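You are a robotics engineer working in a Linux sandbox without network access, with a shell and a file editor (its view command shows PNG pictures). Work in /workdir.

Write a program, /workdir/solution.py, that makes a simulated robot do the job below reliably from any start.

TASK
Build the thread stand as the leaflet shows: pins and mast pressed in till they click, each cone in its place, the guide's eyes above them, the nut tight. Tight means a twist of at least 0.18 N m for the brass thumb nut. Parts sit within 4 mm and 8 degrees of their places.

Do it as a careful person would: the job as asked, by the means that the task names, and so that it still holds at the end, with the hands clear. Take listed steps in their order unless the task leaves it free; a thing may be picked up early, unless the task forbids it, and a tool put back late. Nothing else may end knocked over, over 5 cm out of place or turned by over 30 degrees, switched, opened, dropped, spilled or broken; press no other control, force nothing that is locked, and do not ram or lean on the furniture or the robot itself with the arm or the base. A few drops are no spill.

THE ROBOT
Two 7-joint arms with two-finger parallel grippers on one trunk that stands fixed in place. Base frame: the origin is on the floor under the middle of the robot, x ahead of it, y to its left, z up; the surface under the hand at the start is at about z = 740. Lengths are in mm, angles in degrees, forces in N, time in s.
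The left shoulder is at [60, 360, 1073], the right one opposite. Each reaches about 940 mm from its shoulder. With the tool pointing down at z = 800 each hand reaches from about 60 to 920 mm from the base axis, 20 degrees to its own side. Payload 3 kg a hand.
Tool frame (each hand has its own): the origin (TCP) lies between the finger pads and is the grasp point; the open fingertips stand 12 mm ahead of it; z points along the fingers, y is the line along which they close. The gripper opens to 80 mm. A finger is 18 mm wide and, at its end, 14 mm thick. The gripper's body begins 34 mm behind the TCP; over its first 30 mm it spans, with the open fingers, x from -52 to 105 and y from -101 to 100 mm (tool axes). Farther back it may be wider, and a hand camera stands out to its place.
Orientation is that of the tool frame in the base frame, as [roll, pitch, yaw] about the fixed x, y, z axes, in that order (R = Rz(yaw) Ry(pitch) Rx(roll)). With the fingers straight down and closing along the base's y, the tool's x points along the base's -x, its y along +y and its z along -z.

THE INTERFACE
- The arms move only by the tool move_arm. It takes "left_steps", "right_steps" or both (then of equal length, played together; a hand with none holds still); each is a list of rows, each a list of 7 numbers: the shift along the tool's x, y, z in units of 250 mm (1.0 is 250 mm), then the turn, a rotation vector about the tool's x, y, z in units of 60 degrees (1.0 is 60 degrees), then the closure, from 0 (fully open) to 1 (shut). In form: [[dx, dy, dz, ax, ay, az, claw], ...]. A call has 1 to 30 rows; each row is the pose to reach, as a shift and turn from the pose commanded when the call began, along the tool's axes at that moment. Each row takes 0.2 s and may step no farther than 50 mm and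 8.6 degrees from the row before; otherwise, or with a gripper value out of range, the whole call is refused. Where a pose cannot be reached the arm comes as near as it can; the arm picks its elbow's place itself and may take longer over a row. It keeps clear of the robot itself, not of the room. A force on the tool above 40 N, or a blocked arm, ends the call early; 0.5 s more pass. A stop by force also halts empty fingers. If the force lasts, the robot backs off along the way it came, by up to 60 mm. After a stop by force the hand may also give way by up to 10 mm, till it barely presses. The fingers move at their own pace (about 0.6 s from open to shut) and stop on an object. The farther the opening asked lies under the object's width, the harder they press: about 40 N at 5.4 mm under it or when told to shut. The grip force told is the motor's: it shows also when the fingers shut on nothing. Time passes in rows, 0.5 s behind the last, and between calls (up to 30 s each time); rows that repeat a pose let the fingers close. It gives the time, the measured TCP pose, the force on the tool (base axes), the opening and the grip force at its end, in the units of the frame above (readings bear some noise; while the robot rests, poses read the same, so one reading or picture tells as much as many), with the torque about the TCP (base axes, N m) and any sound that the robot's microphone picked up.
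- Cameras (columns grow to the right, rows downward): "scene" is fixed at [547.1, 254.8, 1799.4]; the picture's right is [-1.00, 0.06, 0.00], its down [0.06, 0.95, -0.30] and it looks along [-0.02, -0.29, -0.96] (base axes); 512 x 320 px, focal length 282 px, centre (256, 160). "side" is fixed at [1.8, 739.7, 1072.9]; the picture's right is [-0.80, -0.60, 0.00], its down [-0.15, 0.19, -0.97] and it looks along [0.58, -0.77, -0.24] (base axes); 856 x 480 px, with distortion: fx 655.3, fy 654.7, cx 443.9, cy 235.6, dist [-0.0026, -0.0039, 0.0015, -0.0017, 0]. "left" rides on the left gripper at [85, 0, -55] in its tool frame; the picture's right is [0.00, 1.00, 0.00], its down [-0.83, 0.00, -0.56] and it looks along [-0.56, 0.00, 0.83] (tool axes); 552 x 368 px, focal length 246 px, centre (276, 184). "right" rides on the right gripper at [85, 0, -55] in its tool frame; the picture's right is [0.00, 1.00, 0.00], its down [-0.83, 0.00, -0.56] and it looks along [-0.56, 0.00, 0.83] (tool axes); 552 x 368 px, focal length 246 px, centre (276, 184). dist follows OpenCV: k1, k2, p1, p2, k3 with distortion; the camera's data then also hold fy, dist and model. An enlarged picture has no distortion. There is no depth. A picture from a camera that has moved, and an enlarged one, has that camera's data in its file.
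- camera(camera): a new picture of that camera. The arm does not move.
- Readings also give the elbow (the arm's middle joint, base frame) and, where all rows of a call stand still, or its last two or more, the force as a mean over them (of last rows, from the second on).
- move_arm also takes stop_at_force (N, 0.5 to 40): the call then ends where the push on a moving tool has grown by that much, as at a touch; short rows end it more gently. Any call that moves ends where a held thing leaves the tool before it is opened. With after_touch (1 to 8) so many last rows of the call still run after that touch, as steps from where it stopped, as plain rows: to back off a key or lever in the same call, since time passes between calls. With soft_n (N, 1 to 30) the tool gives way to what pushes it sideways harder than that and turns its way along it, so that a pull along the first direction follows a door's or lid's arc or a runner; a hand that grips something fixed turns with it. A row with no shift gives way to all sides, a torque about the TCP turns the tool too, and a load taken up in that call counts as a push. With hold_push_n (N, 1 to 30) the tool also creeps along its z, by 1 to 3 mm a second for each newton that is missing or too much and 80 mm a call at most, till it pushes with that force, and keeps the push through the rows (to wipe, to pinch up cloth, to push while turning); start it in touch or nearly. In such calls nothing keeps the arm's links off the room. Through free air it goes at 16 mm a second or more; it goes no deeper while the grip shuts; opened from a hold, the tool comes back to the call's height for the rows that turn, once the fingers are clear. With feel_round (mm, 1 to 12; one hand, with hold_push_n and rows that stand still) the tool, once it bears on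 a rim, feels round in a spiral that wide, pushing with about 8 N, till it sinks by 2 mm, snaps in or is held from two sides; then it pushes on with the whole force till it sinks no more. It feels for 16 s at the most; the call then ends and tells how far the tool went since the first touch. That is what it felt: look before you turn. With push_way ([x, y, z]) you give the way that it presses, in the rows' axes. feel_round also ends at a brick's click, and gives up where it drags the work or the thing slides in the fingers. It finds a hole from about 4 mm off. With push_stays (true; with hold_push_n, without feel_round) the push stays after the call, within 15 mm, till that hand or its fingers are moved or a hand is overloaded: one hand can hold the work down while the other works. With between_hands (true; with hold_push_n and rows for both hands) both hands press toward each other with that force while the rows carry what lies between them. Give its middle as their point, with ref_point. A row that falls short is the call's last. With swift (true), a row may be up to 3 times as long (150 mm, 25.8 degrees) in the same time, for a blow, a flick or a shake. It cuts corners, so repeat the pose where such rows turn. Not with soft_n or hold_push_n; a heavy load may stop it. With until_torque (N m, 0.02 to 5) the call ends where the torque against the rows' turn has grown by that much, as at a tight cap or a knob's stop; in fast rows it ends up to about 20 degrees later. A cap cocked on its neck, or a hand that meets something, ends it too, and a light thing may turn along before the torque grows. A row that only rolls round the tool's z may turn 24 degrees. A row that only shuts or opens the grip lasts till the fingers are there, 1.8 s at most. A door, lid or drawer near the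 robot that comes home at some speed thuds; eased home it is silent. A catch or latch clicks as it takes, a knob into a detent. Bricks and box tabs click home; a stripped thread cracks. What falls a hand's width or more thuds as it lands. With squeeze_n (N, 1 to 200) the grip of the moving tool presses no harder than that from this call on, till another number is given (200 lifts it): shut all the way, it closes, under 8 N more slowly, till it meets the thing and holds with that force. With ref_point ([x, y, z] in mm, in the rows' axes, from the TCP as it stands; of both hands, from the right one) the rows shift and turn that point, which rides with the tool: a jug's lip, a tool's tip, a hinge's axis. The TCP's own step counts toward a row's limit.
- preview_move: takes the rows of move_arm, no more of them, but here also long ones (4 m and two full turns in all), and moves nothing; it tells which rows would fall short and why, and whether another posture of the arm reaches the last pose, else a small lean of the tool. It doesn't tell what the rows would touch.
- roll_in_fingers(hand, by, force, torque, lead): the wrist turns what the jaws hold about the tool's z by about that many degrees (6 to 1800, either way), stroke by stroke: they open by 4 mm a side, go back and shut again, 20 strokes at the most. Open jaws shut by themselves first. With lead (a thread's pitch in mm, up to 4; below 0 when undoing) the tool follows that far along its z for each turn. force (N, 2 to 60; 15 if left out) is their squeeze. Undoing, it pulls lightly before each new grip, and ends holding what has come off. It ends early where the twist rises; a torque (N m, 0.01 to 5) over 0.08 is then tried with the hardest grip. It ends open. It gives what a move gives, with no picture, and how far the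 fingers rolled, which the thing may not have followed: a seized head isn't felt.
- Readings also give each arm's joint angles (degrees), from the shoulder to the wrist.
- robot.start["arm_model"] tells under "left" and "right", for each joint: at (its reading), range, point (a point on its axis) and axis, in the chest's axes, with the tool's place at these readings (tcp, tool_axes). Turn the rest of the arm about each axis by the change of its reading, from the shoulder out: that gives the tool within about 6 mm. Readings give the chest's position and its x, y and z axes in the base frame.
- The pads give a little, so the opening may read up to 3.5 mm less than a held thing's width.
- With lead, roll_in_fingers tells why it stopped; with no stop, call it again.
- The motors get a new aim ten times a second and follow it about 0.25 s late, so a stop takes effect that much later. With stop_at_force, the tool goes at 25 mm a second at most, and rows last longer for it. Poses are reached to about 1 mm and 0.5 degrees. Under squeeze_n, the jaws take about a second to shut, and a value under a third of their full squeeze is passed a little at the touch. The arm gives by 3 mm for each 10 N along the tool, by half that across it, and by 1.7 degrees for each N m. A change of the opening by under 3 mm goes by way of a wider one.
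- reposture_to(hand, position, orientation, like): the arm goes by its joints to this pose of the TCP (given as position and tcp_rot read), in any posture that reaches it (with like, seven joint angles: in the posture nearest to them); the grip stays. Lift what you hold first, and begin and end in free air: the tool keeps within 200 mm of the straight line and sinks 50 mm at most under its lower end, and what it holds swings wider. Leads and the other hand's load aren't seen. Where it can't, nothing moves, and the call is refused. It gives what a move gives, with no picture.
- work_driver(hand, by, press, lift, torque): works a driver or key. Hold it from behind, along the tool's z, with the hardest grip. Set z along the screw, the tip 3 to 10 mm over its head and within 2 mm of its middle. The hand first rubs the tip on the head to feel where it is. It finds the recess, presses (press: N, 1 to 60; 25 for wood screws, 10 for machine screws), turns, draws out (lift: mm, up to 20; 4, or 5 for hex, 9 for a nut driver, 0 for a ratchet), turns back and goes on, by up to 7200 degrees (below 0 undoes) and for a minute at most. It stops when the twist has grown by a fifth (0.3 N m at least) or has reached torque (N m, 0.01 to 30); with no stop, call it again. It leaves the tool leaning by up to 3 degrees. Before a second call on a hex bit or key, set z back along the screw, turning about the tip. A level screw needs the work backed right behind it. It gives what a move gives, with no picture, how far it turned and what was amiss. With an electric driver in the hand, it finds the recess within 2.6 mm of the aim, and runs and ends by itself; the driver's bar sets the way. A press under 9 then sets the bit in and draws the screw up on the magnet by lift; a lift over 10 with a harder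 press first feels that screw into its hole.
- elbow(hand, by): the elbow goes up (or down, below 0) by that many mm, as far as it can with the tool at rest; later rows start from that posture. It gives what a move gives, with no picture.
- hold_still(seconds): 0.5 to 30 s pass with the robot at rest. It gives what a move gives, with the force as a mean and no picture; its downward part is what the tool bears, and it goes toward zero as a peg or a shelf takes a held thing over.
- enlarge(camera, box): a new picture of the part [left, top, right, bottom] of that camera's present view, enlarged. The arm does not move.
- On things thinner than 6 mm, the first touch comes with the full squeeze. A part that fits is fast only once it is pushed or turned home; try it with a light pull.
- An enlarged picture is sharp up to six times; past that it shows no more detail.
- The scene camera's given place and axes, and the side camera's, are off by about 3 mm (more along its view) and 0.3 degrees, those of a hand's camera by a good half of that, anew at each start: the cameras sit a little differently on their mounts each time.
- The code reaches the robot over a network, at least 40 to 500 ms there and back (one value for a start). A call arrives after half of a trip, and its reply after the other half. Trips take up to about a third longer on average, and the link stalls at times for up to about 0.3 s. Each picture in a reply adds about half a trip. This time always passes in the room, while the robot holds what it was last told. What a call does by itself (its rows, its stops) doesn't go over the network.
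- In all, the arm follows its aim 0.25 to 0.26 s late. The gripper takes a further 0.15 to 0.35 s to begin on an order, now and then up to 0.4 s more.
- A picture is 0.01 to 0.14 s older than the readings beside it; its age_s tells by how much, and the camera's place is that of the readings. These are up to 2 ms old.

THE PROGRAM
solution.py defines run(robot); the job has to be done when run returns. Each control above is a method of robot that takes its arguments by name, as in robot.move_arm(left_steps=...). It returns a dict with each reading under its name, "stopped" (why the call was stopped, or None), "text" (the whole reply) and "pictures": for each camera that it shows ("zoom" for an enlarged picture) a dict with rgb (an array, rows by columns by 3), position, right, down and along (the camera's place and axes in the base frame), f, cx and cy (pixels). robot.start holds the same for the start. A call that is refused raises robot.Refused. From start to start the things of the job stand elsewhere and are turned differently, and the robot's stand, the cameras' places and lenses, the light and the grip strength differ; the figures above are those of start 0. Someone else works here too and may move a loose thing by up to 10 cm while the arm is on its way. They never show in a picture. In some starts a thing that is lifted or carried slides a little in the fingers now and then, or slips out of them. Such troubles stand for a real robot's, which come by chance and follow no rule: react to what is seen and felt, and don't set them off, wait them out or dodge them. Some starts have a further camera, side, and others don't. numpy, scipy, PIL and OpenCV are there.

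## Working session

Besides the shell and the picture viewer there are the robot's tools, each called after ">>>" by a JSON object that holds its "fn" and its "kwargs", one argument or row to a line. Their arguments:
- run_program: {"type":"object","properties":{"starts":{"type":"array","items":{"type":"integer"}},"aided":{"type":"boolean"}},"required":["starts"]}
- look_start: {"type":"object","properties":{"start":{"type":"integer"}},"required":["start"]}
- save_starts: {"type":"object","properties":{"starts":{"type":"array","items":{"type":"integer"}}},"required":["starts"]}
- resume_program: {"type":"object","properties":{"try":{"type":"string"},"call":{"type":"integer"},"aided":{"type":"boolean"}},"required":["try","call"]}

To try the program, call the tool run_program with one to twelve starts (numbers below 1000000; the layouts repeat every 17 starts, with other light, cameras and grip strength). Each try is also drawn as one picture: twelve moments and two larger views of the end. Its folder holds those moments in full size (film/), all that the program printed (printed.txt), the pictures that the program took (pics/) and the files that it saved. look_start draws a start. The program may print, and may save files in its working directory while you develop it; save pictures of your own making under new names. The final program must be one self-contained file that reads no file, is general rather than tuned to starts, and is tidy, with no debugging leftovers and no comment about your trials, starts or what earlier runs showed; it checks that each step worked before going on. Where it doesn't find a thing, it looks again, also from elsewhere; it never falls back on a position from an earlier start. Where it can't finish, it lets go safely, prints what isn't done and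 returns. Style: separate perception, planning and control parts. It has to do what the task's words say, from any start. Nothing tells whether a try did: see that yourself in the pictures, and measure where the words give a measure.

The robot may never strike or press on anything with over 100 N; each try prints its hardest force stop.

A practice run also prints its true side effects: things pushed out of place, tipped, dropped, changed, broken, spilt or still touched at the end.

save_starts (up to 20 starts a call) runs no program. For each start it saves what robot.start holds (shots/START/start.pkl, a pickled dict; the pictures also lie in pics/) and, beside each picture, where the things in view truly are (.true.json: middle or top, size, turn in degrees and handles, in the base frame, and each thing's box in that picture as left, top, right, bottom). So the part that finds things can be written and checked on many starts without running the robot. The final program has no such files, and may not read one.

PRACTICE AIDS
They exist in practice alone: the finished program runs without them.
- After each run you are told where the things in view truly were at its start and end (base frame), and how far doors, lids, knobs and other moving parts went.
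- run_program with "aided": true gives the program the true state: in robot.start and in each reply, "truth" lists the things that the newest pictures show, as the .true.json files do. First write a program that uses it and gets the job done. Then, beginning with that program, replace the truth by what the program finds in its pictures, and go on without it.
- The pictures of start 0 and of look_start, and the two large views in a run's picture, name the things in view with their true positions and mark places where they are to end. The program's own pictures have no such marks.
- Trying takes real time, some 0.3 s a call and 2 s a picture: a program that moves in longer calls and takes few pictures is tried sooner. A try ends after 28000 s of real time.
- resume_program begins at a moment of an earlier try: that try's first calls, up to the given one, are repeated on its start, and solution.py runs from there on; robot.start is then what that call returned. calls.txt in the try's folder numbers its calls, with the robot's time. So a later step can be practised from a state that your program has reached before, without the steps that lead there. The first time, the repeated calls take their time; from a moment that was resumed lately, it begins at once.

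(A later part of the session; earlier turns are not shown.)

```bash
cd /workdir; cat src/70_hand.py src/75_crew.py src/80_finder.py
```

```text
# ======================================================================================
# Control: the hands
# ======================================================================================


class Trouble(Exception):
    """A step did not work. The job looks again and tries anew."""


class Body:
    """The robot and its latest readings."""

    def __init__(self, robot):
        self.robot, self.readings = robot, dict(robot.start)
        self.sounds = ""

    def call(self, control, **arguments):
        try:
            reply = getattr(self.robot, control)(**arguments)
        except self.robot.Refused as refusal:
            raise Trouble(f"{control} was refused: {refusal}") from refusal
        self.readings.update(reply)
        self.sounds += str(reply.get("heard") or "")
        return reply


class Hand:
    def __init__(self, body, name):
        self.body, self.name = body, name
        self.side = 1 if name == "left" else -1
        start = body.robot.start
        self.arm = Arm(start["arm_model"][name], pose(np.array(start["chest axes"]).T, start["chest position"]))
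        self.calibration = Calibration()
        self.asked_opening = FULL_OPENING
        self.load = None

    def reading(self, key):
        return np.array(self.body.readings[f"{self.name}_{key}"], float)

    @property
    def T(self):
        rotation = Rotation.from_euler("xyz", self.reading("tcp_rot"), degrees=True).as_matrix()
        return self.calibration.frame @ pose(rotation, self.reading("position"))

    @property
    def joints(self):
        return self.reading("joint angles")

    @property
    def opening(self):
        return float(self.reading("opening"))

    @property
    def cloud(self):
        return arm_cloud(self.arm, self.joints, self.T, self.opening)

    @property
    def blockers(self):
        return [(self.T, PALM), (self.T, fingers(round(self.opening)))]

    def rows(self, poses):
        back, claw = inverse(self.T), 1 - self.asked_opening / FULL_OPENING
        return [np.r_[(back @ T)[:3, 3] / 250, turn_vector(back @ T) / 60, claw].tolist() for T in poses]

    def play(self, poses, **options):
        """Moves through poses that lie a row apart. Gives the reason for a stop, if there was one."""
        poses, stop = list(poses), None
        while poses and not stop:
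            poses = line(self.T, poses[0], 47) + poses[1:]
            count = len(poses) if len(poses) <= 23 else 20
            stop = self.body.call("move_arm", **{f"{self.name}_steps": self.rows(poses[:count])}, **options)["stopped"]
            poses = poses[count:]
            self.check_load()
        return stop

    def check_load(self):
        if self.load:
            self.load.thing.T = self.T @ self.load.held
            if self.opening < 0.7 * self.load.width - 2:
                name, self.load = self.load.thing.kind.name, None
                raise Trouble(f"the {name} slipped out of the fingers")

    def move(self, goal, pace=35.0, rest=0, **options):
        return self.play(line(self.T, goal, pace) + [goal] * rest, **options)

    def feel_to(self, goal, pace=5.0, force=6.0):
        """Moves slowly and stops at a touch. Gives how far from the goal it ended."""
        for _ in range(2):
            before = self.reading("force")
            if not self.move(goal, pace, stop_at_force=force) or norm(self.reading("force") - before) > 2:
                break
        return gap(self.T, goal)[0]

    def settle(self, goal, within=0.35):
        for _ in range(4):
            distance, angle = gap(self.T, goal)
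            if distance < within and angle < 0.5:
                return
            self.move(between(self.T, goal, 1.0 if distance > 2 else 0.8), 8, rest=1)

    def open_to(self, opening):
        self.load, self.asked_opening = None, min(opening, FULL_OPENING)
        self.play([self.T])

    def shut(self):
        self.asked_opening = 0.0
        self.play([self.T])

    def picture(self, box):
        return self.body.call("enlarge", camera=self.name, box=[float(b) for b in box])["pictures"]["zoom"]

    def box_round(self, point, half):
        """The part of this hand's picture that shows half mm to all sides of the point."""
        size = np.array([552.0, 368.0])
        q = apply(inverse(self.T @ CAMERA), point)
        scale = 246 / max(q[2], 30)
        reach = np.clip(half * scale / size[1], 1 / 12, 0.499) * size
        middle = np.clip(size / 2 + scale * q[:2], reach, size - reach)
        return [*(middle - reach), *(middle + reach)]


# ======================================================================================
# Control: both hands, going about the table and looking at it
# ======================================================================================

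WIDE_BOX = (92, 0, 460, 245.33)     # the part of a hand camera's picture that the fingers leave free

# Places of the camera above the mat's middle (y toward the hand's own side), its heading and its slant.
OVERVIEW = [((-50, 50, 381), 0, 2), ((95, 50, 381), 0, 26), ((95, 245, 381), 0, 26), ((95, 440, 381), 0, 26),
            ((-50, 440, 381), 0, 2), ((-50, 245, 381), 0, 2), ((150, 60, 311), 80, 45), ((-35, 200, 301), -90, 14),
            ((65, 120, 331), -165, 9)]


class Crew:
    def __init__(self, robot):
        self.body = Body(robot)
        self.hands = [Hand(self.body, "left"), Hand(self.body, "right")]
        self.scene = None

    def other(self, hand):
        return self.hands[hand is self.hands[0]]

    def room_for(self, hand, with_other=True):
        more = [self.other(hand).cloud] if with_other else []
        return Room.of(self.scene, but=[hand.load.thing] if hand.load else [], more=more)

    def route(self, hand, goal):
        opening = hand.opening if hand.load else max(hand.opening, hand.asked_opening)
        return route(hand.arm, hand.joints, hand.T, goal, self.room_for(hand), opening, hand.load)

    def parking(self, hand):
        return shift(400, max(hand.side * 380, self.scene.floor.mat[1, 3] - 470), 1120) @ DOWN

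    def in_way(self, hand, goal):
        """Whether the other arm is near where this one is to go."""
        postures = hand.arm.solve([goal])[0]
        room = Room(self.scene.floor, [self.other(hand).cloud])
        return min(room.to_hand([goal, raised(goal, -60)], FULL_OPENING).min(), room.to_arm(hand.arm, postures)[0]) < 30

    def travel(self, hand, goal, may_ask=True):
        """Goes to the goal through free air; the other hand makes way if it has to."""
        other = self.other(hand)
        may_ask = may_ask and not other.load and gap(other.T, self.parking(other))[0] > 30
        clear, poses = (0, []) if may_ask and self.in_way(hand, goal) else self.route(hand, goal)
        if may_ask and (clear < 20 or max(T[2, 3] for T in poses) > max(hand.T[2, 3], goal[2, 3], 1000) + 80):
            self.park(other)
            clear, poses = self.route(hand, goal)
        if clear < 5:
            raise Trouble(f"the {hand.name} hand finds no free way")
        stop = hand.play(poses + poses[-1:])
        if not stop and not self.arrived(hand, goal):
            stop = hand.move(goal, rest=1, stop_at_force=15)
        if stop or not self.arrived(hand, goal):
            raise Trouble(f"the {hand.name} hand did not get through ({stop})")

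    @staticmethod
    def arrived(hand, goal):
        distance, angle = gap(hand.T, goal)
        return distance < 6 and angle < 3

    def park(self, hand):
        goal = self.parking(hand)
        if not self.arrived(hand, goal):
            self.travel(hand, goal, may_ask=False)
        easy = hand.arm.solve([goal])[0][0]
        if np.abs(hand.joints - easy).max() > 45 and not hand.load:
            hand.body.call("reposture_to", hand=hand.name, position=goal[:3, 3].tolist(), orientation=[180, 0, 180], like=easy.tolist())

    def view(self, hand, box):
        blockers = [b for h in self.hands for b in h.blockers]
        return View(hand.picture(box), hand.calibration, blockers)

    def look(self, hand, point, half):
        return self.view(hand, hand.box_round(point, half))

    def among(self, views, thing):
        """The views, with all other known things as blockers."""
        views = [copy.copy(view) for view in views]
        for view in views:
            view.blockers = view.blockers + self.scene.blockers(but=[thing])
        return views

    def overview(self, hand, stations=OVERVIEW):
        """Pictures of the hand's side of the table."""
        self.park(self.other(hand))
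        pictures, side = [], hand.side
        for (x, y, z), azimuth, slant in stations:
            goal = looking_at(self.scene.floor.mat[:3, 3] + [x, side * y, z], side * azimuth, slant, 0)
            self.travel(hand, goal)
            pictures.append(hand.picture(WIDE_BOX))
        return pictures

    def watch(self, hand, target, subjects, eyes, half, **options):
        """A view of the target that the free hand takes from a good place."""
        blockers = self.scene.blockers() + self.other(hand).blockers
        for goal in viewpoints(hand.arm, hand.T, target, subjects, blockers, self.room_for(hand), eyes, **options)[:4]:
            if not self.arrived(hand, goal):
                clear, poses = self.route(hand, goal)
                if clear < 15 or hand.play(poses + poses[-1:] * 2) or gap(hand.T, goal)[0] > 40:
                    continue
            return self.look(hand, target, half)
        return None

    def look_over(self, hand, place, turned=0):
        """Wide views of the floor round a place, from three sides."""
        views = []
        for azimuth in (-70, 0, 70):
            poses = [looking_at(place, azimuth + turned + extra, slant, distance) for extra in (0, 25, -25) for slant, distance in ((20, 360), (10, 420))]
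            room = self.room_for(hand, with_other=False)
            postures, strains = hand.arm.solve(poses)
            clear = np.min([room.to_hand(poses, FULL_OPENING), room.to_floor(PALM, poses), room.to_arm(hand.arm, postures)], 0)
            for i in np.flatnonzero((strains < 0.9) & (clear > 25))[:1]:
                self.travel(hand, poses[i])
                views.append(self.view(hand, WIDE_BOX))
        return views


# ======================================================================================
# Control: finding the things, at the start and whenever one is not where it was
# ======================================================================================

STOCK = {"base": 1, "block": 1, "red cone": 1, "yellow cone": 1, "blue cone": 1, "leaflet": 1, "mast": 1,
         "guide": 1, "disc": 3, "insert": 3, "nut": 1}


class Finder:
    def __init__(self, crew):
        self.crew = crew

    @property
    def scene(self):
        return self.crew.scene

    def begin(self):
        """Finds the mat, calibrates the hand cameras on it and finds all things."""
        crew, pictures = self.crew, self.crew.body.robot.start["pictures"]
        mat = find_mat([View(pictures[name]) for name in ("scene", "left", "right") if name in pictures])
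        if mat is None:
            raise Trouble("the mat is not to be seen")
        crew.scene = Scene(mat)
        for hand in crew.hands:
            hand.move(at_height(hand.T, max(hand.T[2, 3], 1080)))
        pictures = {hand: crew.overview(hand) for hand in crew.hands}
        views = [View(picture) for hand in crew.hands for picture in pictures[hand]]
        mat = fit_edges(MAT, mat, views, 25, prior([30, 30, 0.1], [0.01, 0.01, 4]), finest=2.5).T
        for hand in crew.hands:
            hand.calibration = calibrate(pictures[hand], mat)
        views = [View(picture, hand.calibration) for hand in crew.hands for picture in pictures[hand]]
        crew.scene = Scene(fit_edges(MAT, mat, views, 4, prior([5, 5, 0.01], [0.01, 0.01, 1]), finest=1.5).T)
        self.take_stock(views)
        self.scene.find_clutter(views)
        self.complete()

    def take_stock(self, views, names=STOCK, near=None, radius=0.0):
        """Adds to the scene what it lacks of these things and the views show."""
        scene = self.scene
        for name in names:
            kind, count = KINDS[name], STOCK.get(name, 3) - len(scene.all(name))
            if count <= 0:
                continue
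            places = scene.floor.places(4.0 * kind.grain, near, radius)
            if name == "leaflet":
                places = places[places[:, 0] > scene.floor.mat[0, 3] + MAT_SIZE[0] / 2]
            found = scene.find(kind, views, count, places=places, lift=CRADLE_HEIGHT * (name == "mast"))
            if name == "mast":
                for thing in found or scene.find(kind, views, places=places):
                    thing.T = refit_mast(thing.T, [v for v in views if v.shows(apply(thing.T, MAST.core)).any()]).T
            elif name == "block" and found:
                scene.things += [Thing(KINDS["pin"], found[0].T @ shift(*hole)) for hole in BLOCK_HOLES]
            elif name == "base" and found:
                found[0].built_in = True

    def missing(self):
        return [name for name, count in {**STOCK, "pin": 3}.items() if len(self.scene.all(name)) < count]

    def complete(self):
        """Looks from other places for what has not been found, or not surely."""
        for thing in [t for t in self.scene.things if t.rating < SURE and t.kind.name not in ("leaflet", "block")]:
            self.find_again(thing, everywhere=False)
        if self.missing():
            self.search_everywhere()

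    def search_everywhere(self):
        """Each hand looks over the table anew, from places between its first ones and beyond the middle."""
        crew, views = self.crew, []
        stations = [((x, y, 385), 0, slant) for x, slant, ys in ((-90, 2, (340, 140, -60)), (120, 22, (-60, 140, 340))) for y in ys]
        for hand in crew.hands:
            views += [View(picture, hand.calibration) for picture in crew.overview(hand, stations)]
        self.take_stock(views, self.missing())

    def find_again(self, thing, hand=None, everywhere=True):
        """Finds a thing that is not where it was. Gives it, or None."""
        crew, scene, name = self.crew, self.scene, thing.kind.name
        place = np.r_[thing.middle[:2], scene.floor.mat[2, 3]]
        hand = hand or crew.hands[int(place[1] < 0)]
        views = crew.look_over(hand, place)
        if name == "base":
            return self.find_base(views, place)
        scene.things.remove(thing)
        known = list(scene.things)
        self.take_stock(views, [name], place, 220)
        if everywhere and len(scene.things) == len(known):
            self.search_everywhere()
        return next((t for t in scene.all(name) if t not in known), None)

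    def find_base(self, views, place):
        scene, kind = self.scene, KINDS["base"]
        fits = search(kind, 0, Floor(scene.floor.mat), Floor(scene.floor.mat).places(12.0, place, 140), views, 8)
        fit = max(fits, key=lambda fit: fit.rating, default=None)
        if fit and fit.rating > LIKELY:
            scene.move_base(fit.T)
            return scene.base
        return None
```

```bash
cd /workdir; cat src/85_handling.py src/90_job.py
```

```text
# ======================================================================================
# Control: taking a part and setting it in
# ======================================================================================


class Moved(Trouble):
    """A thing is not where it was."""

    def __init__(self, thing):
        super().__init__(f"the {thing.kind.name} is not where it was")
        self.thing = thing


class Handling:
    """One part's way, by a plan, from where it lies to its goal."""

    def __init__(self, crew, thing, plan):
        self.crew, self.scene, self.thing, self.plan = crew, crew.scene, thing, plan
        self.hand, self.helper = plan.hand, crew.other(plan.hand)
        self.opening = min(plan.grasp.width + SPARE, FULL_OPENING)
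        self.taken_at = None

    def pick(self):
        hand, thing, grasp = self.hand, self.thing, self.plan.grasp
        thing.T = self.plan.part
        hand.asked_opening = self.opening
        self.crew.travel(hand, raised(thing.T @ grasp.T, HOVER))
        self.look_at_part()
        goal = thing.T @ grasp.T
        room = self.crew.room_for(hand, with_other=False)
        goal = raised(goal, max(0.8 - room.to_floor(fingers(round(self.opening)), [goal])[0], 0))
        hand.settle(raised(goal, HOVER - 10), 1.5)
        if hand.feel_to(raised(goal, 2), 8) > 3.5:
            raise Moved(thing)
        hand.settle(goal, 0.6)
        hand.shut()
        if not -5 < hand.opening - grasp.width < 3:
            hand.open_to(self.opening)
            raise Moved(thing)
        self.taken_at = hand.T
        hand.load = Load(thing, centred(inverse(hand.T) @ thing.T, thing.kind, inverse(grasp.T)), grasp.width)
        if self.plan.way_out.any():
            hand.feel_to(shift(*self.plan.way_out) @ hand.T, 3, 8)
        if hand.feel_to(raised(hand.T, 15), 5, 12) > 6:
            raise Trouble(f"the {thing.kind.name} does not come free")
        hand.move(raised(hand.T, HOVER - 15), 15)

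    def look_at_part(self):
        thing = self.thing
        view = self.crew.look(self.hand, thing.middle, min(thing.shape.radius + 20, 120))
        fit = refit_loose(thing, self.crew.among([view], thing))
        if fit.rating < LIKELY and fit.seen > 0.2:
            raise Moved(thing)
        thing.T = fit.T

    def set_down(self, goal):
        """Stands the part on the floor and lets go."""
        hand = self.hand
        tool = goal @ inverse(hand.load.held)
        self.crew.travel(hand, raised(tool, 35))
        self.measure_load(hand.load.thing.middle, [])
        tool = goal @ inverse(hand.load.held)
        hand.settle(raised(tool, 20), 1.0)
        hand.feel_to(raised(tool, -3), 3, 3)
        self.let_go()
        self.thing.T = self.scene.floor.resting(self.thing.shape, goal)

    def put_back(self):
        """Returns the part to where it was taken from."""
        self.crew.travel(self.hand, raised(shift(*self.plan.way_out) @ self.taken_at, HOVER))
        self.hand.feel_to(shift(*self.plan.way_out) @ self.taken_at, 4, 4)
        self.let_go()

    def let_go(self):
        self.hand.open_to(self.opening - 3)
        self.hand.feel_to(self.retreat(), 10, 12)

    def retreat(self):
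        """A pose at which the open fingers are clear of the part and of its post."""
        tool = self.hand.T
        if self.thing.shape is MAST and self.thing.T[2, 2] > 0.9:
            return tool @ shift(0, 0, -45)
        top = apply(self.thing.T, self.thing.shape.points)[:, 2].max()
        return raised(tool, max(top + 40 - tool[2, 3], 45))

    def measure_load(self, target, hosts):
        """Looks at the held part with both cameras and updates its pose in the fingers. Gives the views."""
        crew, hand, thing = self.crew, self.hand, self.thing
        half = 55 if thing.shape in (CONE, DISC, GUIDE) else 40
        eye = (hand.T @ CAMERA)[:3, 3]
        own = sight(eye, target, [thing], self.scene.blockers() + hand.blockers) > 0.2 and thing.shape is not MAST
        views = [crew.look(hand, (target + hand.T[:3, 3]) / 2, half + norm(target - hand.T[:3, 3]) / 4)] if own else []
        while len(views) < 2:
            view = crew.watch(self.helper, target, [thing, *hosts], [v.eye for v in views], half)
            if view is None:
                break
            views.append(view)
        if not views:
            raise Trouble(f"the {thing.kind.name} cannot be seen in the fingers")
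        fit = refit_held(thing.kind, hand.T, hand.load.held, crew.among(views, thing))
        if fit.rating > 0.7 * LIKELY:
            hand.load.held, thing.T = inverse(hand.T) @ fit.T, fit.T
        return views


def centred(held, kind, planned):
    """A part's pose in the tool frame once the fingers have drawn it to their middle and squared it."""
    held = planned.copy() if kind.symmetry else aligned(held, unit(held[:3, 2] * [1, 0, 1])) if kind.shape is not DISC else held
    grip = apply(inverse(planned), np.zeros(3)) * [0, 0, 1] if not kind.symmetry else apply(inverse(planned), np.zeros(3))
    return shift(0, -apply(held, grip)[1]) @ held


class Fitting(Handling):
    """A part's way to its seat in the stand."""

    def __init__(self, crew, thing, plan, seat):
        super().__init__(crew, thing, plan)
        self.seat = seat
        self.spin = inverse(self.scene.base.T @ seat.T) @ plan.goal

    @property
    def end(self):
        """The part's pose at its seat; on a post it follows the post's lean."""
        end, host = self.scene.base.T @ self.seat.T @ self.spin, self.seat.host
        if host is self.scene.base:
            return end
        along = (end[2, 3] - host.T[2, 3]) / host.T[2, 2]
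        return pose(end[:3, :3], apply(host.T, [0, 0, along]))

    def above(self, height):
        """The tool's pose with the part that far above its seat."""
        lean = Z if self.seat.host is self.scene.base else self.seat.host.T[:3, 2]
        return shift(*(lean * min(height, self.seat.depth) + Z * max(height - self.seat.depth, 0))) @ self.end @ inverse(self.hand.load.held)

    @property
    def height(self):
        return self.thing.T[2, 3] - self.end[2, 3]

    def line_up(self):
        """Brings the part just over its seat's mouth, by sight."""
        hand, depth = self.hand, self.seat.depth
        for clearance in (16, 8, 8):
            views = self.measure_load(self.end[:3, 3] + (depth + clearance / 2) * Z, [self.seat.host])
            self.measure_host(views)
            distance, angle = gap(hand.T, self.above(depth + clearance))
            if distance < 5 and angle < 2.5:
                break
            hand.settle(self.above(depth + 8), 1.0)
        hand.move(self.above(depth + 2.5), 4, rest=1)
        hand.settle(self.above(depth + 2.5))

    def measure_host(self, views):
        scene, host = self.scene, self.seat.host
        fit = refit_loose(scene.base, self.crew.among(views, scene.base), 3)
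        if host is scene.base:
            if fit.rating < LIKELY:
                raise Moved(scene.base)
            scene.move_base(fit.T)
            return
        fit = refit_post(host, self.crew.among(views, host))
        if fit.rating < 0.7 * LIKELY:
            raise Moved(scene.base)
        host.T = fit.T

    def go_in(self, height, force):
        """Lowers the part to that height above its seat, feeling for the mouth if it bears on the rim."""
        hand, depth = self.hand, self.seat.depth
        hand.feel_to(self.above(max(depth - 9, height)), 2, 5)
        if self.height > depth - 4:
            hand.play([hand.T] * 3, hold_push_n=8, feel_round=4, push_way=(hand.T[:3, :3].T @ -Z).tolist())
        if self.height > depth - 4:
            return False
        hand.feel_to(self.above(height), 2.5 if depth < 30 else 6, force)
        return True

    def insert(self):
        """Sets the part in, in up to three goes, and lets go of it."""
        self.crew.travel(self.hand, self.above(self.seat.depth + 16))
        for _ in range(3):
            self.line_up()
            if self.seat_part():
                self.let_go()
                return
            self.hand.move(self.above(self.seat.depth + 16), 8, stop_at_force=12)
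        raise Trouble(f"the {self.thing.kind.name} does not go in")

    def seat_part(self):
        slide = self.plan.slide
        return self.go_in(slide if slide else -1.5, 6) and self.height < max(slide, self.seat.slide) + 3

    def retreat(self):
        tool = super().retreat()
        if self.seat.host.shape is PIN:
            tool = at_height(tool, max(tool[2, 3], apply(self.seat.host.T, [0, 0, 100])[2] + 35))
        return tool

    def verify(self):
        """Looks whether the part sits in its seat, and enters its pose."""
        thing, end = self.thing, self.end
        thing.T = end
        target = apply(end, [0, 0, thing.shape.middle[2]])
        half = max(min(thing.shape.radius, 60), self.seat.depth * 0.7) + 15
        views = [self.crew.look(hand, target, half) for hand in self.crew.hands]
        fit = refit_on_post(thing.kind, end, self.seat.depth, self.crew.among(views, thing))
        thing.built_in = True
        return fit


class Pressing(Fitting):
    """The way of a part that is pressed in till it clicks."""

    def seat_part(self):
        hand, body = self.hand, self.crew.body
        body.sounds = ""
        if not self.go_in(-1.5, 12):
            return False
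        for force in (16, 22, 30):
            if "snap" in body.sounds:
                return True
            hand.move(raised(hand.T, -2 - force / 5), 1.5, rest=1, stop_at_force=force)
        return "snap" in body.sounds or self.holds_fast()

    def holds_fast(self):
        hand = self.hand
        hand.move(raised(hand.T, 2), 1)
        return hand.feel_to(raised(hand.T, 7), 1.5, 5) > 2.5


class Screwing(Fitting):
    """The nut's way onto the stud and down it."""

    TIGHT, FIRM = 0.2, 0.3      # N m

    def seat_part(self):
        hand = self.hand
        hand.feel_to(self.above(self.seat.depth - 8), 1.5, 4)
        hand.load = None
        for _ in range(7):
            if self.roll(1800, self.TIGHT):
                break
            floor = self.end[2, 3] + FINGERTIP + 2.5
            if hand.T[2, 3] < floor:
                hand.move(at_height(hand.T, floor), 2)
        else:
            return False
        self.roll(120, self.FIRM)
        self.thing.T = self.end
        return True

    def roll(self, by, torque):
        """Turns the nut on. Gives whether the twist rose to that torque."""
        reply = self.crew.body.call("roll_in_fingers", hand=self.hand.name, by=by, force=15, torque=torque, lead=1)
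        return "torque" in str(reply["stopped"])


# ======================================================================================
# The job, in the leaflet's order
# ======================================================================================


@dataclass(eq=False)
class Step:
    title: str
    kind: str
    seat: tuple         # x, y, z in the base's frame
    depth: float
    slide: float
    host: str           # the title of the step whose part this one goes onto
    way: type = Fitting
    thing: Thing = None


def leaflet_steps():
    """The leaflet's steps in groups; within a group the order is free."""
    sides = list(zip(("left", "middle", "right"), BOSSES, ("red", "yellow", "blue")))
    return [
        [Step(f"{side} pin", "pin", (*boss, 18), 12, 0, "", Pressing) for side, boss, _ in sides],
        [Step(f"{side} disc", "disc", (*boss, 30), 88, 24, f"{side} pin") for side, boss, _ in sides],
        [Step(f"{side} insert", "insert", (*boss, 38), 80, 24, f"{side} pin") for side, boss, _ in sides],
        [Step(f"{colour} cone", f"{colour} cone", (*boss, 38), 80, 18, f"{side} pin") for side, boss, colour in sides],
        [Step("mast", "mast", (*SOCKET, 18), 26, 0, "", Pressing)],
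        [Step("guide", "guide", (*SOCKET, 278), 22, 0, "mast")],
        [Step("nut", "nut", (*SOCKET, 288), 12, 0, "mast", Screwing)]]


class Job:
    def __init__(self, robot):
        self.crew = Crew(robot)
        self.finder = Finder(self.crew)
        self.groups = leaflet_steps()
        self.handling = None

    @property
    def scene(self):
        return self.crew.scene

    def undone(self, steps=None):
        return [step for step in (steps or sum(self.groups, [])) if step.thing is None]

    def seat(self, step):
        hosts = [s.thing for group in self.groups for s in group if s.title == step.host]
        return Seat(shift(*step.seat), step.depth, step.slide, hosts[0] if hosts else self.scene.base)

    def build(self):
        for group in self.groups:
            troubles = 0
            while self.undone(group):
                try:
                    self.advance(self.undone(group)[troubles % len(self.undone(group))])
                except Trouble as trouble:
                    troubles += 1
                    print(f"{trouble}; trying again")
                    if troubles > 4 + 2 * len(group):
                        raise
                    self.recover(trouble)

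    def advance(self, step):
        """Does the step, or stands its part where it can be taken better."""
        crew, scene = self.crew, self.scene
        self.handling = None
        if not scene.loose(step.kind) or not scene.all("base"):
            self.finder.search_everywhere()
            raise Trouble(f"the {step.kind} had to be looked for")
        seat = self.seat(step)
        suits = lambda grasp: step.way is not Screwing or grasp.pitch == 0
        things = sorted(scene.loose(step.kind), key=lambda t: (t.T[2, 2] < 0.999, norm(t.middle - scene.base.middle)))
        for thing in things:
            plan = plan_transfer(crew.hands, scene, thing, [scene.base.T @ seat.T], seat, suits)
            if plan and plan.cost < 3.5:
                return self.fit(step, step.way(crew, thing, plan, seat))
            detour = plan_transfer(crew.hands, scene, thing, free_spots(scene, thing)) if thing.shape in (DISC, INSERT, CONE, NUT) else None
            if detour and (not plan or detour.cost + 1.5 < plan.cost):
                self.handling = Handling(crew, thing, detour)
                self.handling.pick()
                return self.handling.set_down(detour.goal)
            if plan:
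                return self.fit(step, step.way(crew, thing, plan, seat))
        raise Moved(things[0])

    def fit(self, step, fitting):
        self.handling = fitting
        fitting.pick()
        fitting.insert()
        fitting.verify()
        step.thing = fitting.thing
        print(f"{step.title}: done")

    def recover(self, trouble):
        """Frees the hands and finds what is no longer where it was."""
        handling = self.handling
        lost = [trouble.thing] if isinstance(trouble, Moved) else []
        if handling:
            hand = handling.hand
            try:
                hand.feel_to(raised(hand.T, 40), 8, 15)
                if hand.load:
                    handling.put_back()
            except Trouble as more:
                print(more)
            if not hand.load:
                hand.open_to(handling.opening)
                lost += [handling.thing] if handling.taken_at is not None and handling.thing not in lost else []
        for thing in lost:
            self.finder.find_again(thing)

    def finish(self):
        """Lets go of what is held and takes the hands away."""
        for hand in self.crew.hands:
            try:
                if hand.load:
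                    self.handling.put_back()
                self.crew.park(hand)
            except Trouble as trouble:
                print(trouble)


def run(robot):
    job = Job(robot)
    try:
        job.finder.begin()
        job.build()
    except Trouble as trouble:
        print(f"Giving up: {trouble}")
    if job.scene:
        job.finish()
    if job.undone():
        print("Not done:", ", ".join(step.title for step in job.undone()))
    else:
        print("The thread stand is built.")
```

```bash
cd /workdir; cat dev/debug.py dev/stop.py dev/lib.py /tmp/cfg.py
```

```text
# ---- development hooks ----
import pickle, time, traceback, os, sys
cv2.setNumThreads(1)
_log = open('log.txt', 'w'); _S = dict(calls=0, n=0, job=None, cpu=time.process_time())
def L(*a):
    _log.write(' '.join(str(np.round(x, 2) if isinstance(x, (np.ndarray, float)) else x) for x in a) + '\n'); _log.flush()
_print = print
def print(*a):
    L('PRINT', *a)
    if not str(a[0]).endswith(': done'): _print(*a)
_call = Body.call
def _traced(self, control, **k):
    r = _call(self, control, **k); _S['calls'] += 1
    if control != 'enlarge':
        h = 'left' if 'left_steps' in k or k.get('hand') == 'left' else 'right'
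        opts = {a: b for a, b in k.items() if 'steps' not in a and a not in ('push_way', 'like', 'position', 'orientation', 'hand')}
        extra = [l for l in r['text'].split('\n') if not l.startswith(('left_', 'right_', 'chest', 'time', 'truth', 'left joints', 'right joints', 'stopped'))]
        L(f"  c{_S['calls']} t{r['time']:.0f}", h[0], control[:4], len(k.get(h + '_steps', [])), opts or '', r[h + '_position'], 'F', r[h + '_force'], 'op', r[h + '_opening'], r['stopped'] or '', ' | '.join(extra)[:200])
    return r
Body.call = _traced
def _draw(view, shape, T):
    im = (255 * (view.rgb / 255.) ** .7).astype(np.uint8)
    e = EdgeSearch(shape, T, view, 6, T[:3, 3])
    if e.count:
        for u, w in zip(view.project(e.points), e.support(max(1.2, .5 * view.scale(T[:3, 3])))):
            cv2.circle(im, (int((u[0] - .5) * 16), int((u[1] - .5) * 16)), 14, (0, 255, 255) if w > 0.35 else (255, 0, 0), -1, cv2.LINE_AA, 4)
    return im[::-1, ::-1]
def _truth(kind, T):
    key = {'base': 'stand base', 'red cone': 'red', 'yellow cone': 'yellow', 'blue cone': 'blue'}.get(kind.name, kind.name)
    c = apply(T, kind.shape.middle); t = [o for o in _S['job'].crew.body.readings.get('truth') or [] if key in o['name']]
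    if not t: return ''
    o = min(t, key=lambda o: norm(c - o['centre'])); return f"ERR {np.round(c - o['centre'], 1)} tilt {o['tilt']}"
def _wrap(name):
    f = globals()[name]
    def g(*a, **k):
        fit = f(*a, **k); kind = a[0].kind if isinstance(a[0], Thing) else a[0]
        T0 = a[0].T if isinstance(a[0], Thing) else a[1] @ a[2] if name == 'refit_held' else a[1]
        views = [x for x in a if isinstance(x, list)][0]; _S['n'] += 1; tag = f"f{_S['n']:03d}_{name[6:]}_{kind.name.replace(' ', '')}"
        d = difference(fit.T, T0, kind.shape)
        L(tag, f'r {fit.rating:.2f} seen {fit.seen:.2f} at', fit.T[:3, 3], 'd', d[:3], np.degrees(d[3:]), f'tilt {angle_between(fit.T[:3, 2], Z):.1f}', _truth(kind, fit.T))
        os.makedirs('fits', exist_ok=True)
        cv2.imwrite(f'fits/{tag}.jpg', np.hstack([_draw(v, kind.shape, fit.T) for v in views])[..., ::-1])
        pickle.dump(dict(kind=kind.name, T0=T0, T=fit.T, tool=a[1] if name == 'refit_held' else None, views=[_pack(v) for v in views]), open(f'fits/{tag}.pkl', 'wb'))
        return fit
    globals()[name] = g
def _shape_name(s):
    return next((k.name for k in KINDS.values() if k.shape is s), 'palm' if s is PALM else 2 * abs(s.solids[0].high[1]) if hasattr(s.solids[0], 'high') else None)
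def _pack(v):
    return dict(png=cv2.imencode('.png', v.rgb)[1], camera=v.camera, told=v.told, f=v.f, centre=v.centre, level=v.level, blockers=[(T, _shape_name(s)) for T, s in v.blockers])
for _n in ('refit_loose', 'refit_post', 'refit_held', 'refit_on_post'): _wrap(_n)
_plan = plan_transfer
def plan_transfer(hands, scene, thing, goals, *a):
    t0 = time.process_time(); p = _plan(hands, scene, thing, goals, *a)
    L('PLAN', thing.kind.name, thing.middle, 'direct' if a else 'detour', None if p is None else f"{p.hand.name} cost {p.cost:.2f} pitch {p.grasp.pitch} h {p.grasp.T[2,3]:.0f} slide {p.slide} out {p.way_out.round()} pick y {heading((p.part@p.grasp.T)[:3,1]):.0f} place y {heading((p.goal@p.grasp.T)[:3,1]):.0f}", f'{time.process_time()-t0:.0f}s')
    return p
_stock = Finder.take_stock
def _stock2(self, views, *a, **k):
    old = list(self.scene.things); _stock(self, views, *a, **k); _S['n'] += 1
    pickle.dump(dict(views=[_pack(v) for v in views], mat=self.scene.floor.mat, args=a, known=[(t.kind.name, t.T) for t in old]), open(f"stock{_S['n']:03d}.pkl", 'wb'))
    for t in self.scene.things:
        if t not in old: L('FOUND', t.kind.name, f'{t.rating:.2f}', t.middle, f'tilt {angle_between(t.T[:3, 2], Z):.0f} head {heading(t.T[:3, 0]):.1f}', _truth(t.kind, t.T))
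Finder.take_stock = _stock2
_adv = Job.advance
def _advance(self, step):
    sc = self.scene
    L('STEP', step.title, 'call', _S['calls'], 'cpu', round(time.process_time() - _S['cpu']))
    pickle.dump(dict(calls=_S['calls'], mat=sc.floor.mat, clutter=sc.clutter, things=[(t.kind.name, t.T, t.rating, t.built_in) for t in sc.things],
                     done={s.title: sc.things.index(s.thing) for g in self.groups for s in g if s.thing},
                     hands=[(vars(h.calibration), h.asked_opening) for h in self.crew.hands], time=self.crew.body.readings['time']), open(f"state{_S['calls']:04d}.pkl", 'wb'))
    return _adv(self, step)
Job.advance = _advance
_init = Job.__init__
def _init2(self, robot):
    _init(self, robot); _S['job'] = self
Job.__init__ = _init2
_begin = Finder.begin
def _begin2(self):
    job = _S['job']
    if job.crew.body.readings['time'] < 1: return _begin(self)
    s = pickle.load(open(RESUME, 'rb')); _S['calls'] = s['calls']; sc = job.crew.scene = Scene(s['mat']); sc.clutter = s['clutter']
    sc.things = [Thing(KINDS[n], T, r, b) for n, T, r, b in s['things']]
    for g in job.groups:
        for st in g:
            if st.title in s['done']: st.thing = sc.things[s['done'][st.title]]
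    for h, (c, o) in zip(job.crew.hands, s['hands']): h.calibration, h.asked_opening = Calibration(**c), o
Finder.begin = _begin2
_run = run
def run(robot):
    try: _run(robot)
    except Exception: L(traceback.format_exc()); _print(traceback.format_exc()[-600:])
    L('END cpu', round(time.process_time() - _S['cpu']))
_adv2 = Job.advance
def _stop(self, step):
    if step.kind == STOP_AT: raise SystemError('stop')
    return _adv2(self, step)
Job.advance = _stop
import glob,pickle,json,sys,os,time
for _f in sorted(glob.glob('/workdir/src/*.py')):
    exec(compile(open(_f).read(),_f,'exec'))
def load(n): return pickle.load(open(n if n.endswith('.pkl') else n+'.pkl','rb'))
def draw(view,items,s=2,gamma=0.7):
    im=cv2.resize((255*(view.rgb/255.)**gamma).astype(np.uint8),None,fx=s,fy=s,interpolation=cv2.INTER_CUBIC)
    for shape,T in items:
        e=EdgeSearch(shape,T,view,3,T[:3,3])
        if not e.count: continue
        for u,w in zip(view.project(e.points),e.support(max(1.2,.5*view.scale(T[:3,3])))):
            cv2.circle(im,(int((u[0]*s-.5)*16),int((u[1]*s-.5)*16)),14,(0,255,255) if w>0.35 else (255,0,0),-1,cv2.LINE_AA,4)
    return im
def show(ims,cols=2,out='/workdir/pics/t.png'):
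    h=max(i.shape[0] for i in ims); w=max(i.shape[1] for i in ims)
    W=np.zeros((h*((len(ims)+cols-1)//cols),w*cols,3),np.uint8)
    for k,i in enumerate(ims): W[(k//cols)*h:(k//cols)*h+i.shape[0],(k%cols)*w:(k%cols)*w+i.shape[1]]=i
    cv2.imwrite(out,W[...,::-1])
np.set_printoptions(precision=2,suppress=True,linewidth=170)
CAL=load('/workdir/data/cal') if os.path.exists('/workdir/data/cal.pkl') else {}
@lru_cache(None)
def ccal(s,hand):
    V=[View(v['pic']) for v in load(f'/workdir/data/survey{s}')['views'] if v['hand']==hand]
    return Calibration(CAL[s][hand],shift(0,0,749-CAL[s][hand+'mat'][2,3]),np.median(np.concatenate([v.rgb[v.tints['green'],1] for v in V])))
def cview(p,hand,s): return View(p,ccal(s,hand))
def close(name,s=7):
    p=load(glob.glob(f'/workdir/runs/01[0-4]_start7/{name}.pkl')[0]); v=cview(p,p['hand'],s); v.p=p; return v
def truth_of(v,name): return [(o['centre'],o['yaw'],o['tilt']) for o in v.p['state'].get('truth',[]) if name in o['name']]
def survey(s):
    d=load(f'/workdir/data/survey{s}'); V=[cview(v['pic'],v['hand'],s) for v in d['views']]
    T={}
    for src in [d['start']['truth']]+[v['truth'] for v in d['views']]:
        for o in src or []:
            if not any(o['name']==p['name'] and norm(np.array(o['centre'])-p['centre'])<12 for p in T.values()): T[len(T)]=o
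    st=load(f'/workdir/shots/{s}/start')
    m0=find_mat([View(st['pictures'][k]) for k in ('scene','left','right')])
    mat=fit_edges(MAT,m0,V,25,prior([30,30,.1],[.01,.01,4]),finest=2.5).T
    return V,Floor(mat),list(T.values()),d
NAME={'base':'stand base','pin':'pin','disc':'disc','insert':'insert','red cone':'red','yellow cone':'yellow','blue cone':'blue','mast':'mast','guide':'guide','nut':'nut'}
def unpack(p):
    v=View(dict(rgb=cv2.imdecode(p['png'],1),right=X,down=Y,along=Z,position=[0,0,0],f=p['f'],cx=p['centre'][0],cy=p['centre'][1]))
    v.camera,v.told,v.level=p['camera'],p['told'],p['level']
    v.blockers=[(T,KINDS[n].shape if n in KINDS else PALM if n=='palm' else fingers(round(n))) for T,n in p['blockers']]
    return v
STOP_AT='insert'
```

```bash
cd /workdir; cat runs/016_start10/log.txt; echo; cut -c1-230 runs/016_start0/log.txt
```

```text
  c1 t1 l move 3  [607.4, 252.4, 1080.2] F [1.3, -0.2, -0.1] op 80.1  
  c2 t2 r move 2  [474.0, -198.3, 1079.9] F [-0.7, -0.2, -0.5] op 80.0  
  c3 t4 r move 8  [400.1, -366.6, 1120.4] F [0.1, 0.5, -0.3] op 80.0  
  c4 t7 l move 8  [612.8, 153.2, 1038.6] F [0.1, -0.7, -0.5] op 80.1  
PRINT Giving up: the left hand finds no free way
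  c6 t10 l move 11  [399.5, 378.8, 1120.8] F [-0.2, -0.3, -0.3] op 80.1  
PRINT Not done: left pin, middle pin, right pin, left disc, middle disc, right disc, left insert, middle insert, right insert, red cone, yellow cone, blue cone, mast, guide, nut
END cpu 1

  c1 t1 l move 3  [528.3, 185.8, 1079.8] F [-0.3, 0.3, -0.9] op 80.1  
  c2 t2 r move 1  [523.8, -258.0, 1081.0] F [0.3, -0.1, 0.2] op 80.3  
  c3 t4 r move 6  [397.9, -379.9, 1118.3] F [-0.6, 0.0, -0.1] op 80.3  
  c4 t6 l move 8  [506.9, 7.2, 1037.6] F [0.5, -0.3, -0.5] op 80.1  
  c6 t9 l move 6  [688.0, 6.4, 1064.8] F [0.1, 0.1, 0.1] op 80.1  
  c8 t11 l move 7  [684.2, 203.9, 1063.6] F [-0.6, 0.8, 0.9] op 80.1  
  c10 t14 l move 7  [689.7, 396.2, 1063.2] F [0.7, 0.6, 1.4] op 80.1  
  c12 t16 l move 7  [505.5, 399.3, 1037.9] F [0.9, 0.9, -0.1] op 80.1  
  c14 t19 l move 7  [507.8, 200.6, 1038.8] F [-1.1, -0.7, 0.7] op 80.1  
  c16 t23 l move 18  [682.3, 110.4, 1020.7] F [-0.1, -0.4, -0.5] op 80.1  
  c18 t28 l move 20  [514.4, 99.1, 1021.1] F [0.2, 0.5, -0.3] op 80.1  
  c19 t31 l move 8  [477.6, 97.0, 970.3] F [-0.4, 0.3, -0.7] op 80.1  
  c21 t35 l move 16  [529.3, 63.7, 993.2] F [-0.5, -0.7, 0.4] op 80.1  
  c23 t40 l move 20  [449.6, 259.4, 1119.2] F [-0.4, 0.1, 0.2] op 80.1  
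  c24 t43 l move 12  [398.5, 379.9, 1121.2] F [0.5, -0.5, 0.6] op 80.1  
  c25 t46 r move 11  [508.8, -93.9, 1037.4] F [-0.2, 0.4, 0.1] op 80.3  
  c27 t49 r move 6  [687.7, -94.4, 1064.4] F [0.0, -0.1, -1.0] op 80.3  
  c29 t51 r move 7  [685.6, -285.6, 1063.5] F [0.4, 1.2, -1.0] op 80.3  
  c31 t54 r move 7  [685.7, -482.3, 1065.1] F [-0.2, -0.5, -0.3] op 80.3  
  c33 t56 r move 6  [506.8, -483.7, 1037.6] F [-1.0, -0.3, -0.7] op 80.3  
  c35 t58 r move 7  [509.6, -286.0, 1039.9] F [-0.2, 0.3, 0.7] op 80.3  
  c37 t63 r move 18  [681.3, -195.7, 1020.9] F [-0.1, -0.5, -0.2] op 80.3  
  c39 t68 r move 20  [520.1, -184.5, 1021.8] F [-0.6, -0.6, 0.2] op 80.3  
  c40 t70 r move 8  [480.5, -180.9, 968.1] F [-1.2, 1.0, 0.0] op 80.3  
  c42 t74 r move 16  [527.5, -148.2, 994.9] F [-0.2, -0.2, 0.1] op 80.3  
FOUND base 0.63 [572.99 -49.22 769.99] tilt 0 head -89.8 ERR [-0.   0.8 -1. ] tilt 0
FOUND block 0.76 [647.63 220.75 763.89] tilt 0 head 0.1 
FOUND pin 1.00 [647.37 180.7  803.84] tilt 0 head 0.1 ERR [-0.6  0.7 -0.2] tilt 0
FOUND pin 1.00 [647.31 220.7  803.89] tilt 0 head 0.1 ERR [-0.7  0.7 -0.1] tilt 0
FOUND pin 1.00 [647.25 260.7  803.94] tilt 0 head 0.1 ERR [-0.8  0.7 -0.1] tilt 0
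FOUND red cone 0.69 [ 362.39 -256.44  800.04] tilt 0 head 0.0 ERR [0.4 0.6 0. ] tilt 0
FOUND yellow cone 0.55 [759.78  20.55 787.98] tilt 51 head -27.6 ERR [-0.2  0.6 -0. ] tilt 52
FOUND blue cone 0.66 [ 622.49 -363.56  799.92] tilt 0 head -0.0 ERR [ 0.5  0.4 -0.1] tilt 0
FOUND leaflet 0.43 [ 779.86 -466.28  876.19] tilt 0 head 93.9 
FOUND mast 0.59 [377.36 145.08 768.66] tilt 90 head -144.4 ERR [-0.6  1.1 -0.3] tilt 90
FOUND guide 0.68 [ 412.68 -114.39  754.06] tilt 0 head -89.8 ERR [-0.3  0.6  0.1] tilt 0
FOUND disc 0.82 [577.35 150.57 752.71] tilt 0 head 0.0 ERR [-0.6  0.6 -0.3] tilt 0
FOUND disc 0.70 [496.48 358.2  744.16] tilt 0 head -0.0 ERR [-0.5  0.2  0.2] tilt 0
FOUND disc 0.63 [385.05 294.38 752.86] tilt 0 head -0.0 ERR [-0.9  0.4 -0.1] tilt 0
FOUND insert 0.70 [ 346.78 -357.37  768.06] tilt 0 head 0.0 ERR [0.8 0.6 0.1] tilt 0
FOUND insert 0.67 [ 573.43 -228.26  767.74] tilt 0 head 0.0 ERR [ 0.4  0.7 -0.3] tilt 0
FOUND insert 0.55 [ 391.1  -472.57  758.91] tilt 0 head -0.0 ERR [ 1.1  0.4 -0.1] tilt 0
FOUND nut 0.54 [ 321.8  -121.88  751.55] tilt 50 head -165.6 ERR [ 0.8  0.1 -0.5] tilt 48
STEP left pin call 43 cpu 115
PLAN pin [647.37 180.7  803.84] direct left cost 0.16 pitch 0 h 82 slide 0 out [0. 0. 0.] pick y 15 place y 75 0s
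  c44 t109 l move 18  [647.3, 178.7, 889.6] F [-0.8, -0.8, 0.2] op 21.4  
f002_loose_pin r 0.00 seen 0.00 at [647.78 180.76 753.84] d [0. 0. 0.] [0. 0. 0.] tilt 0.5 ERR [-0.6  0.7 -0.2] tilt 0
  c46 t111 l move 3  [647.2, 181.3, 881.0] F [0.0, -0.8, 0.0] op 21.4  
  c47 t113 l move 6 {'stop_at_force': 6.0} [646.9, 180.3, 837.1] F [0.0, -0.1, -0.6] op 21.4  
  c48 t114 l move 2  [647.0, 180.6, 835.9] F [-0.2, -0.6, 0.2] op 21.4  
  c49 t116 l move 2  [648.0, 180.7, 834.8] F [0.4, -0.6, -0.1] op 21.4  
  c50 t117 l move 2  [646.8, 180.8, 835.0] F [-0.2, -0.2, 0.5] op 21.4  
  c51 t118 l move 1  [646.8, 180.8, 835.0] F [0.5, -0.5, 1.2] op 7.4  
  c52 t119 l move 3 {'stop_at_force': 12} [646.9, 180.9, 850.3] F [-0.5, -0.3, 0.2] op 7.4  
  c53 t121 l move 3  [646.6, 180.8, 891.2] F [-0.1, 0.4, -0.1] op 7.4  
  c54 t126 r move 20  [448.9, -290.6, 1120.9] F [0.3, 0.8, 0.3] op 80.3  
  c55 t129 r move 12  [400.0, -381.3, 1121.4] F [0.8, 0.5, 0.5] op 80.3  
  c56 t132 l move 11  [551.1, 31.5, 874.9] F [-0.5, 0.6, 0.4] op 7.4  
PRINT the pin cannot be seen in the fingers; trying again
  c57 t134 l move 5 {'stop_at_force': 15} [550.8, 31.9, 915.3] F [-0.5, 0.5, -0.6] op 7.4  
  c58 t137 l move 11  [645.9, 181.5, 891.2] F [0.1, -0.2, 0.7] op 7.4  
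  c59 t141 l move 15 {'stop_at_force': 4} [647.2, 179.8, 834.7] F [0.1, 0.3, 1.1] op 7.4 stopped in row 15 (left hand): the force on the tool changed by as much as was asked; the commanded pose now lies on the row's line, as far a
  c60 t142 l move 1 {'stop_at_force': 4} [647.3, 180.9, 835.3] F [0.5, 0.6, -0.7] op 7.4  
  c61 t144 l move 1  [647.5, 180.9, 835.4] F [0.5, 0.6, -0.3] op 19.3  
  c62 t147 l move 6 {'stop_at_force': 12} [646.7, 180.0, 892.8] F [0.2, 0.1, 0.3] op 19.3  
  c63 t149 l move 1  [646.7, 180.0, 892.6] F [-0.6, 0.4, 0.1] op 21.6  
  c64 t151 l move 7  [628.7, 231.8, 1013.9] F [-0.5, 0.6, -0.2] op 21.6  
  c66 t155 l move 14  [593.1, 180.2, 1012.3] F [-0.8, 0.3, -0.4] op 21.6  
  c68 t159 l move 14  [630.6, 129.0, 1012.2] F [0.3, 1.1, -0.7] op 21.6  
  c70 t164 l move 15  [464.6, 292.2, 1042.5] F [-1.1, 0.5, -0.7] op 21.6  
  c72 t167 l move 7  [466.1, 88.6, 1040.7] F [-0.4, 0.1, -0.3] op 21.6  
  c74 t169 l move 7  [462.8, -106.0, 1041.8] F [-0.4, -0.1, 1.3] op 21.6  
PRINT Giving up: the left hand finds no free way
  c76 t174 l move 14  [402.0, 379.1, 1118.7] F [-0.4, -0.6, 0.2] op 21.6  
PRINT Not done: left pin, middle pin, right pin, left disc, middle disc, right disc, left insert, middle insert, right insert, red cone, yellow cone, blue cone, mast, guide, nut
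END cpu 119
```

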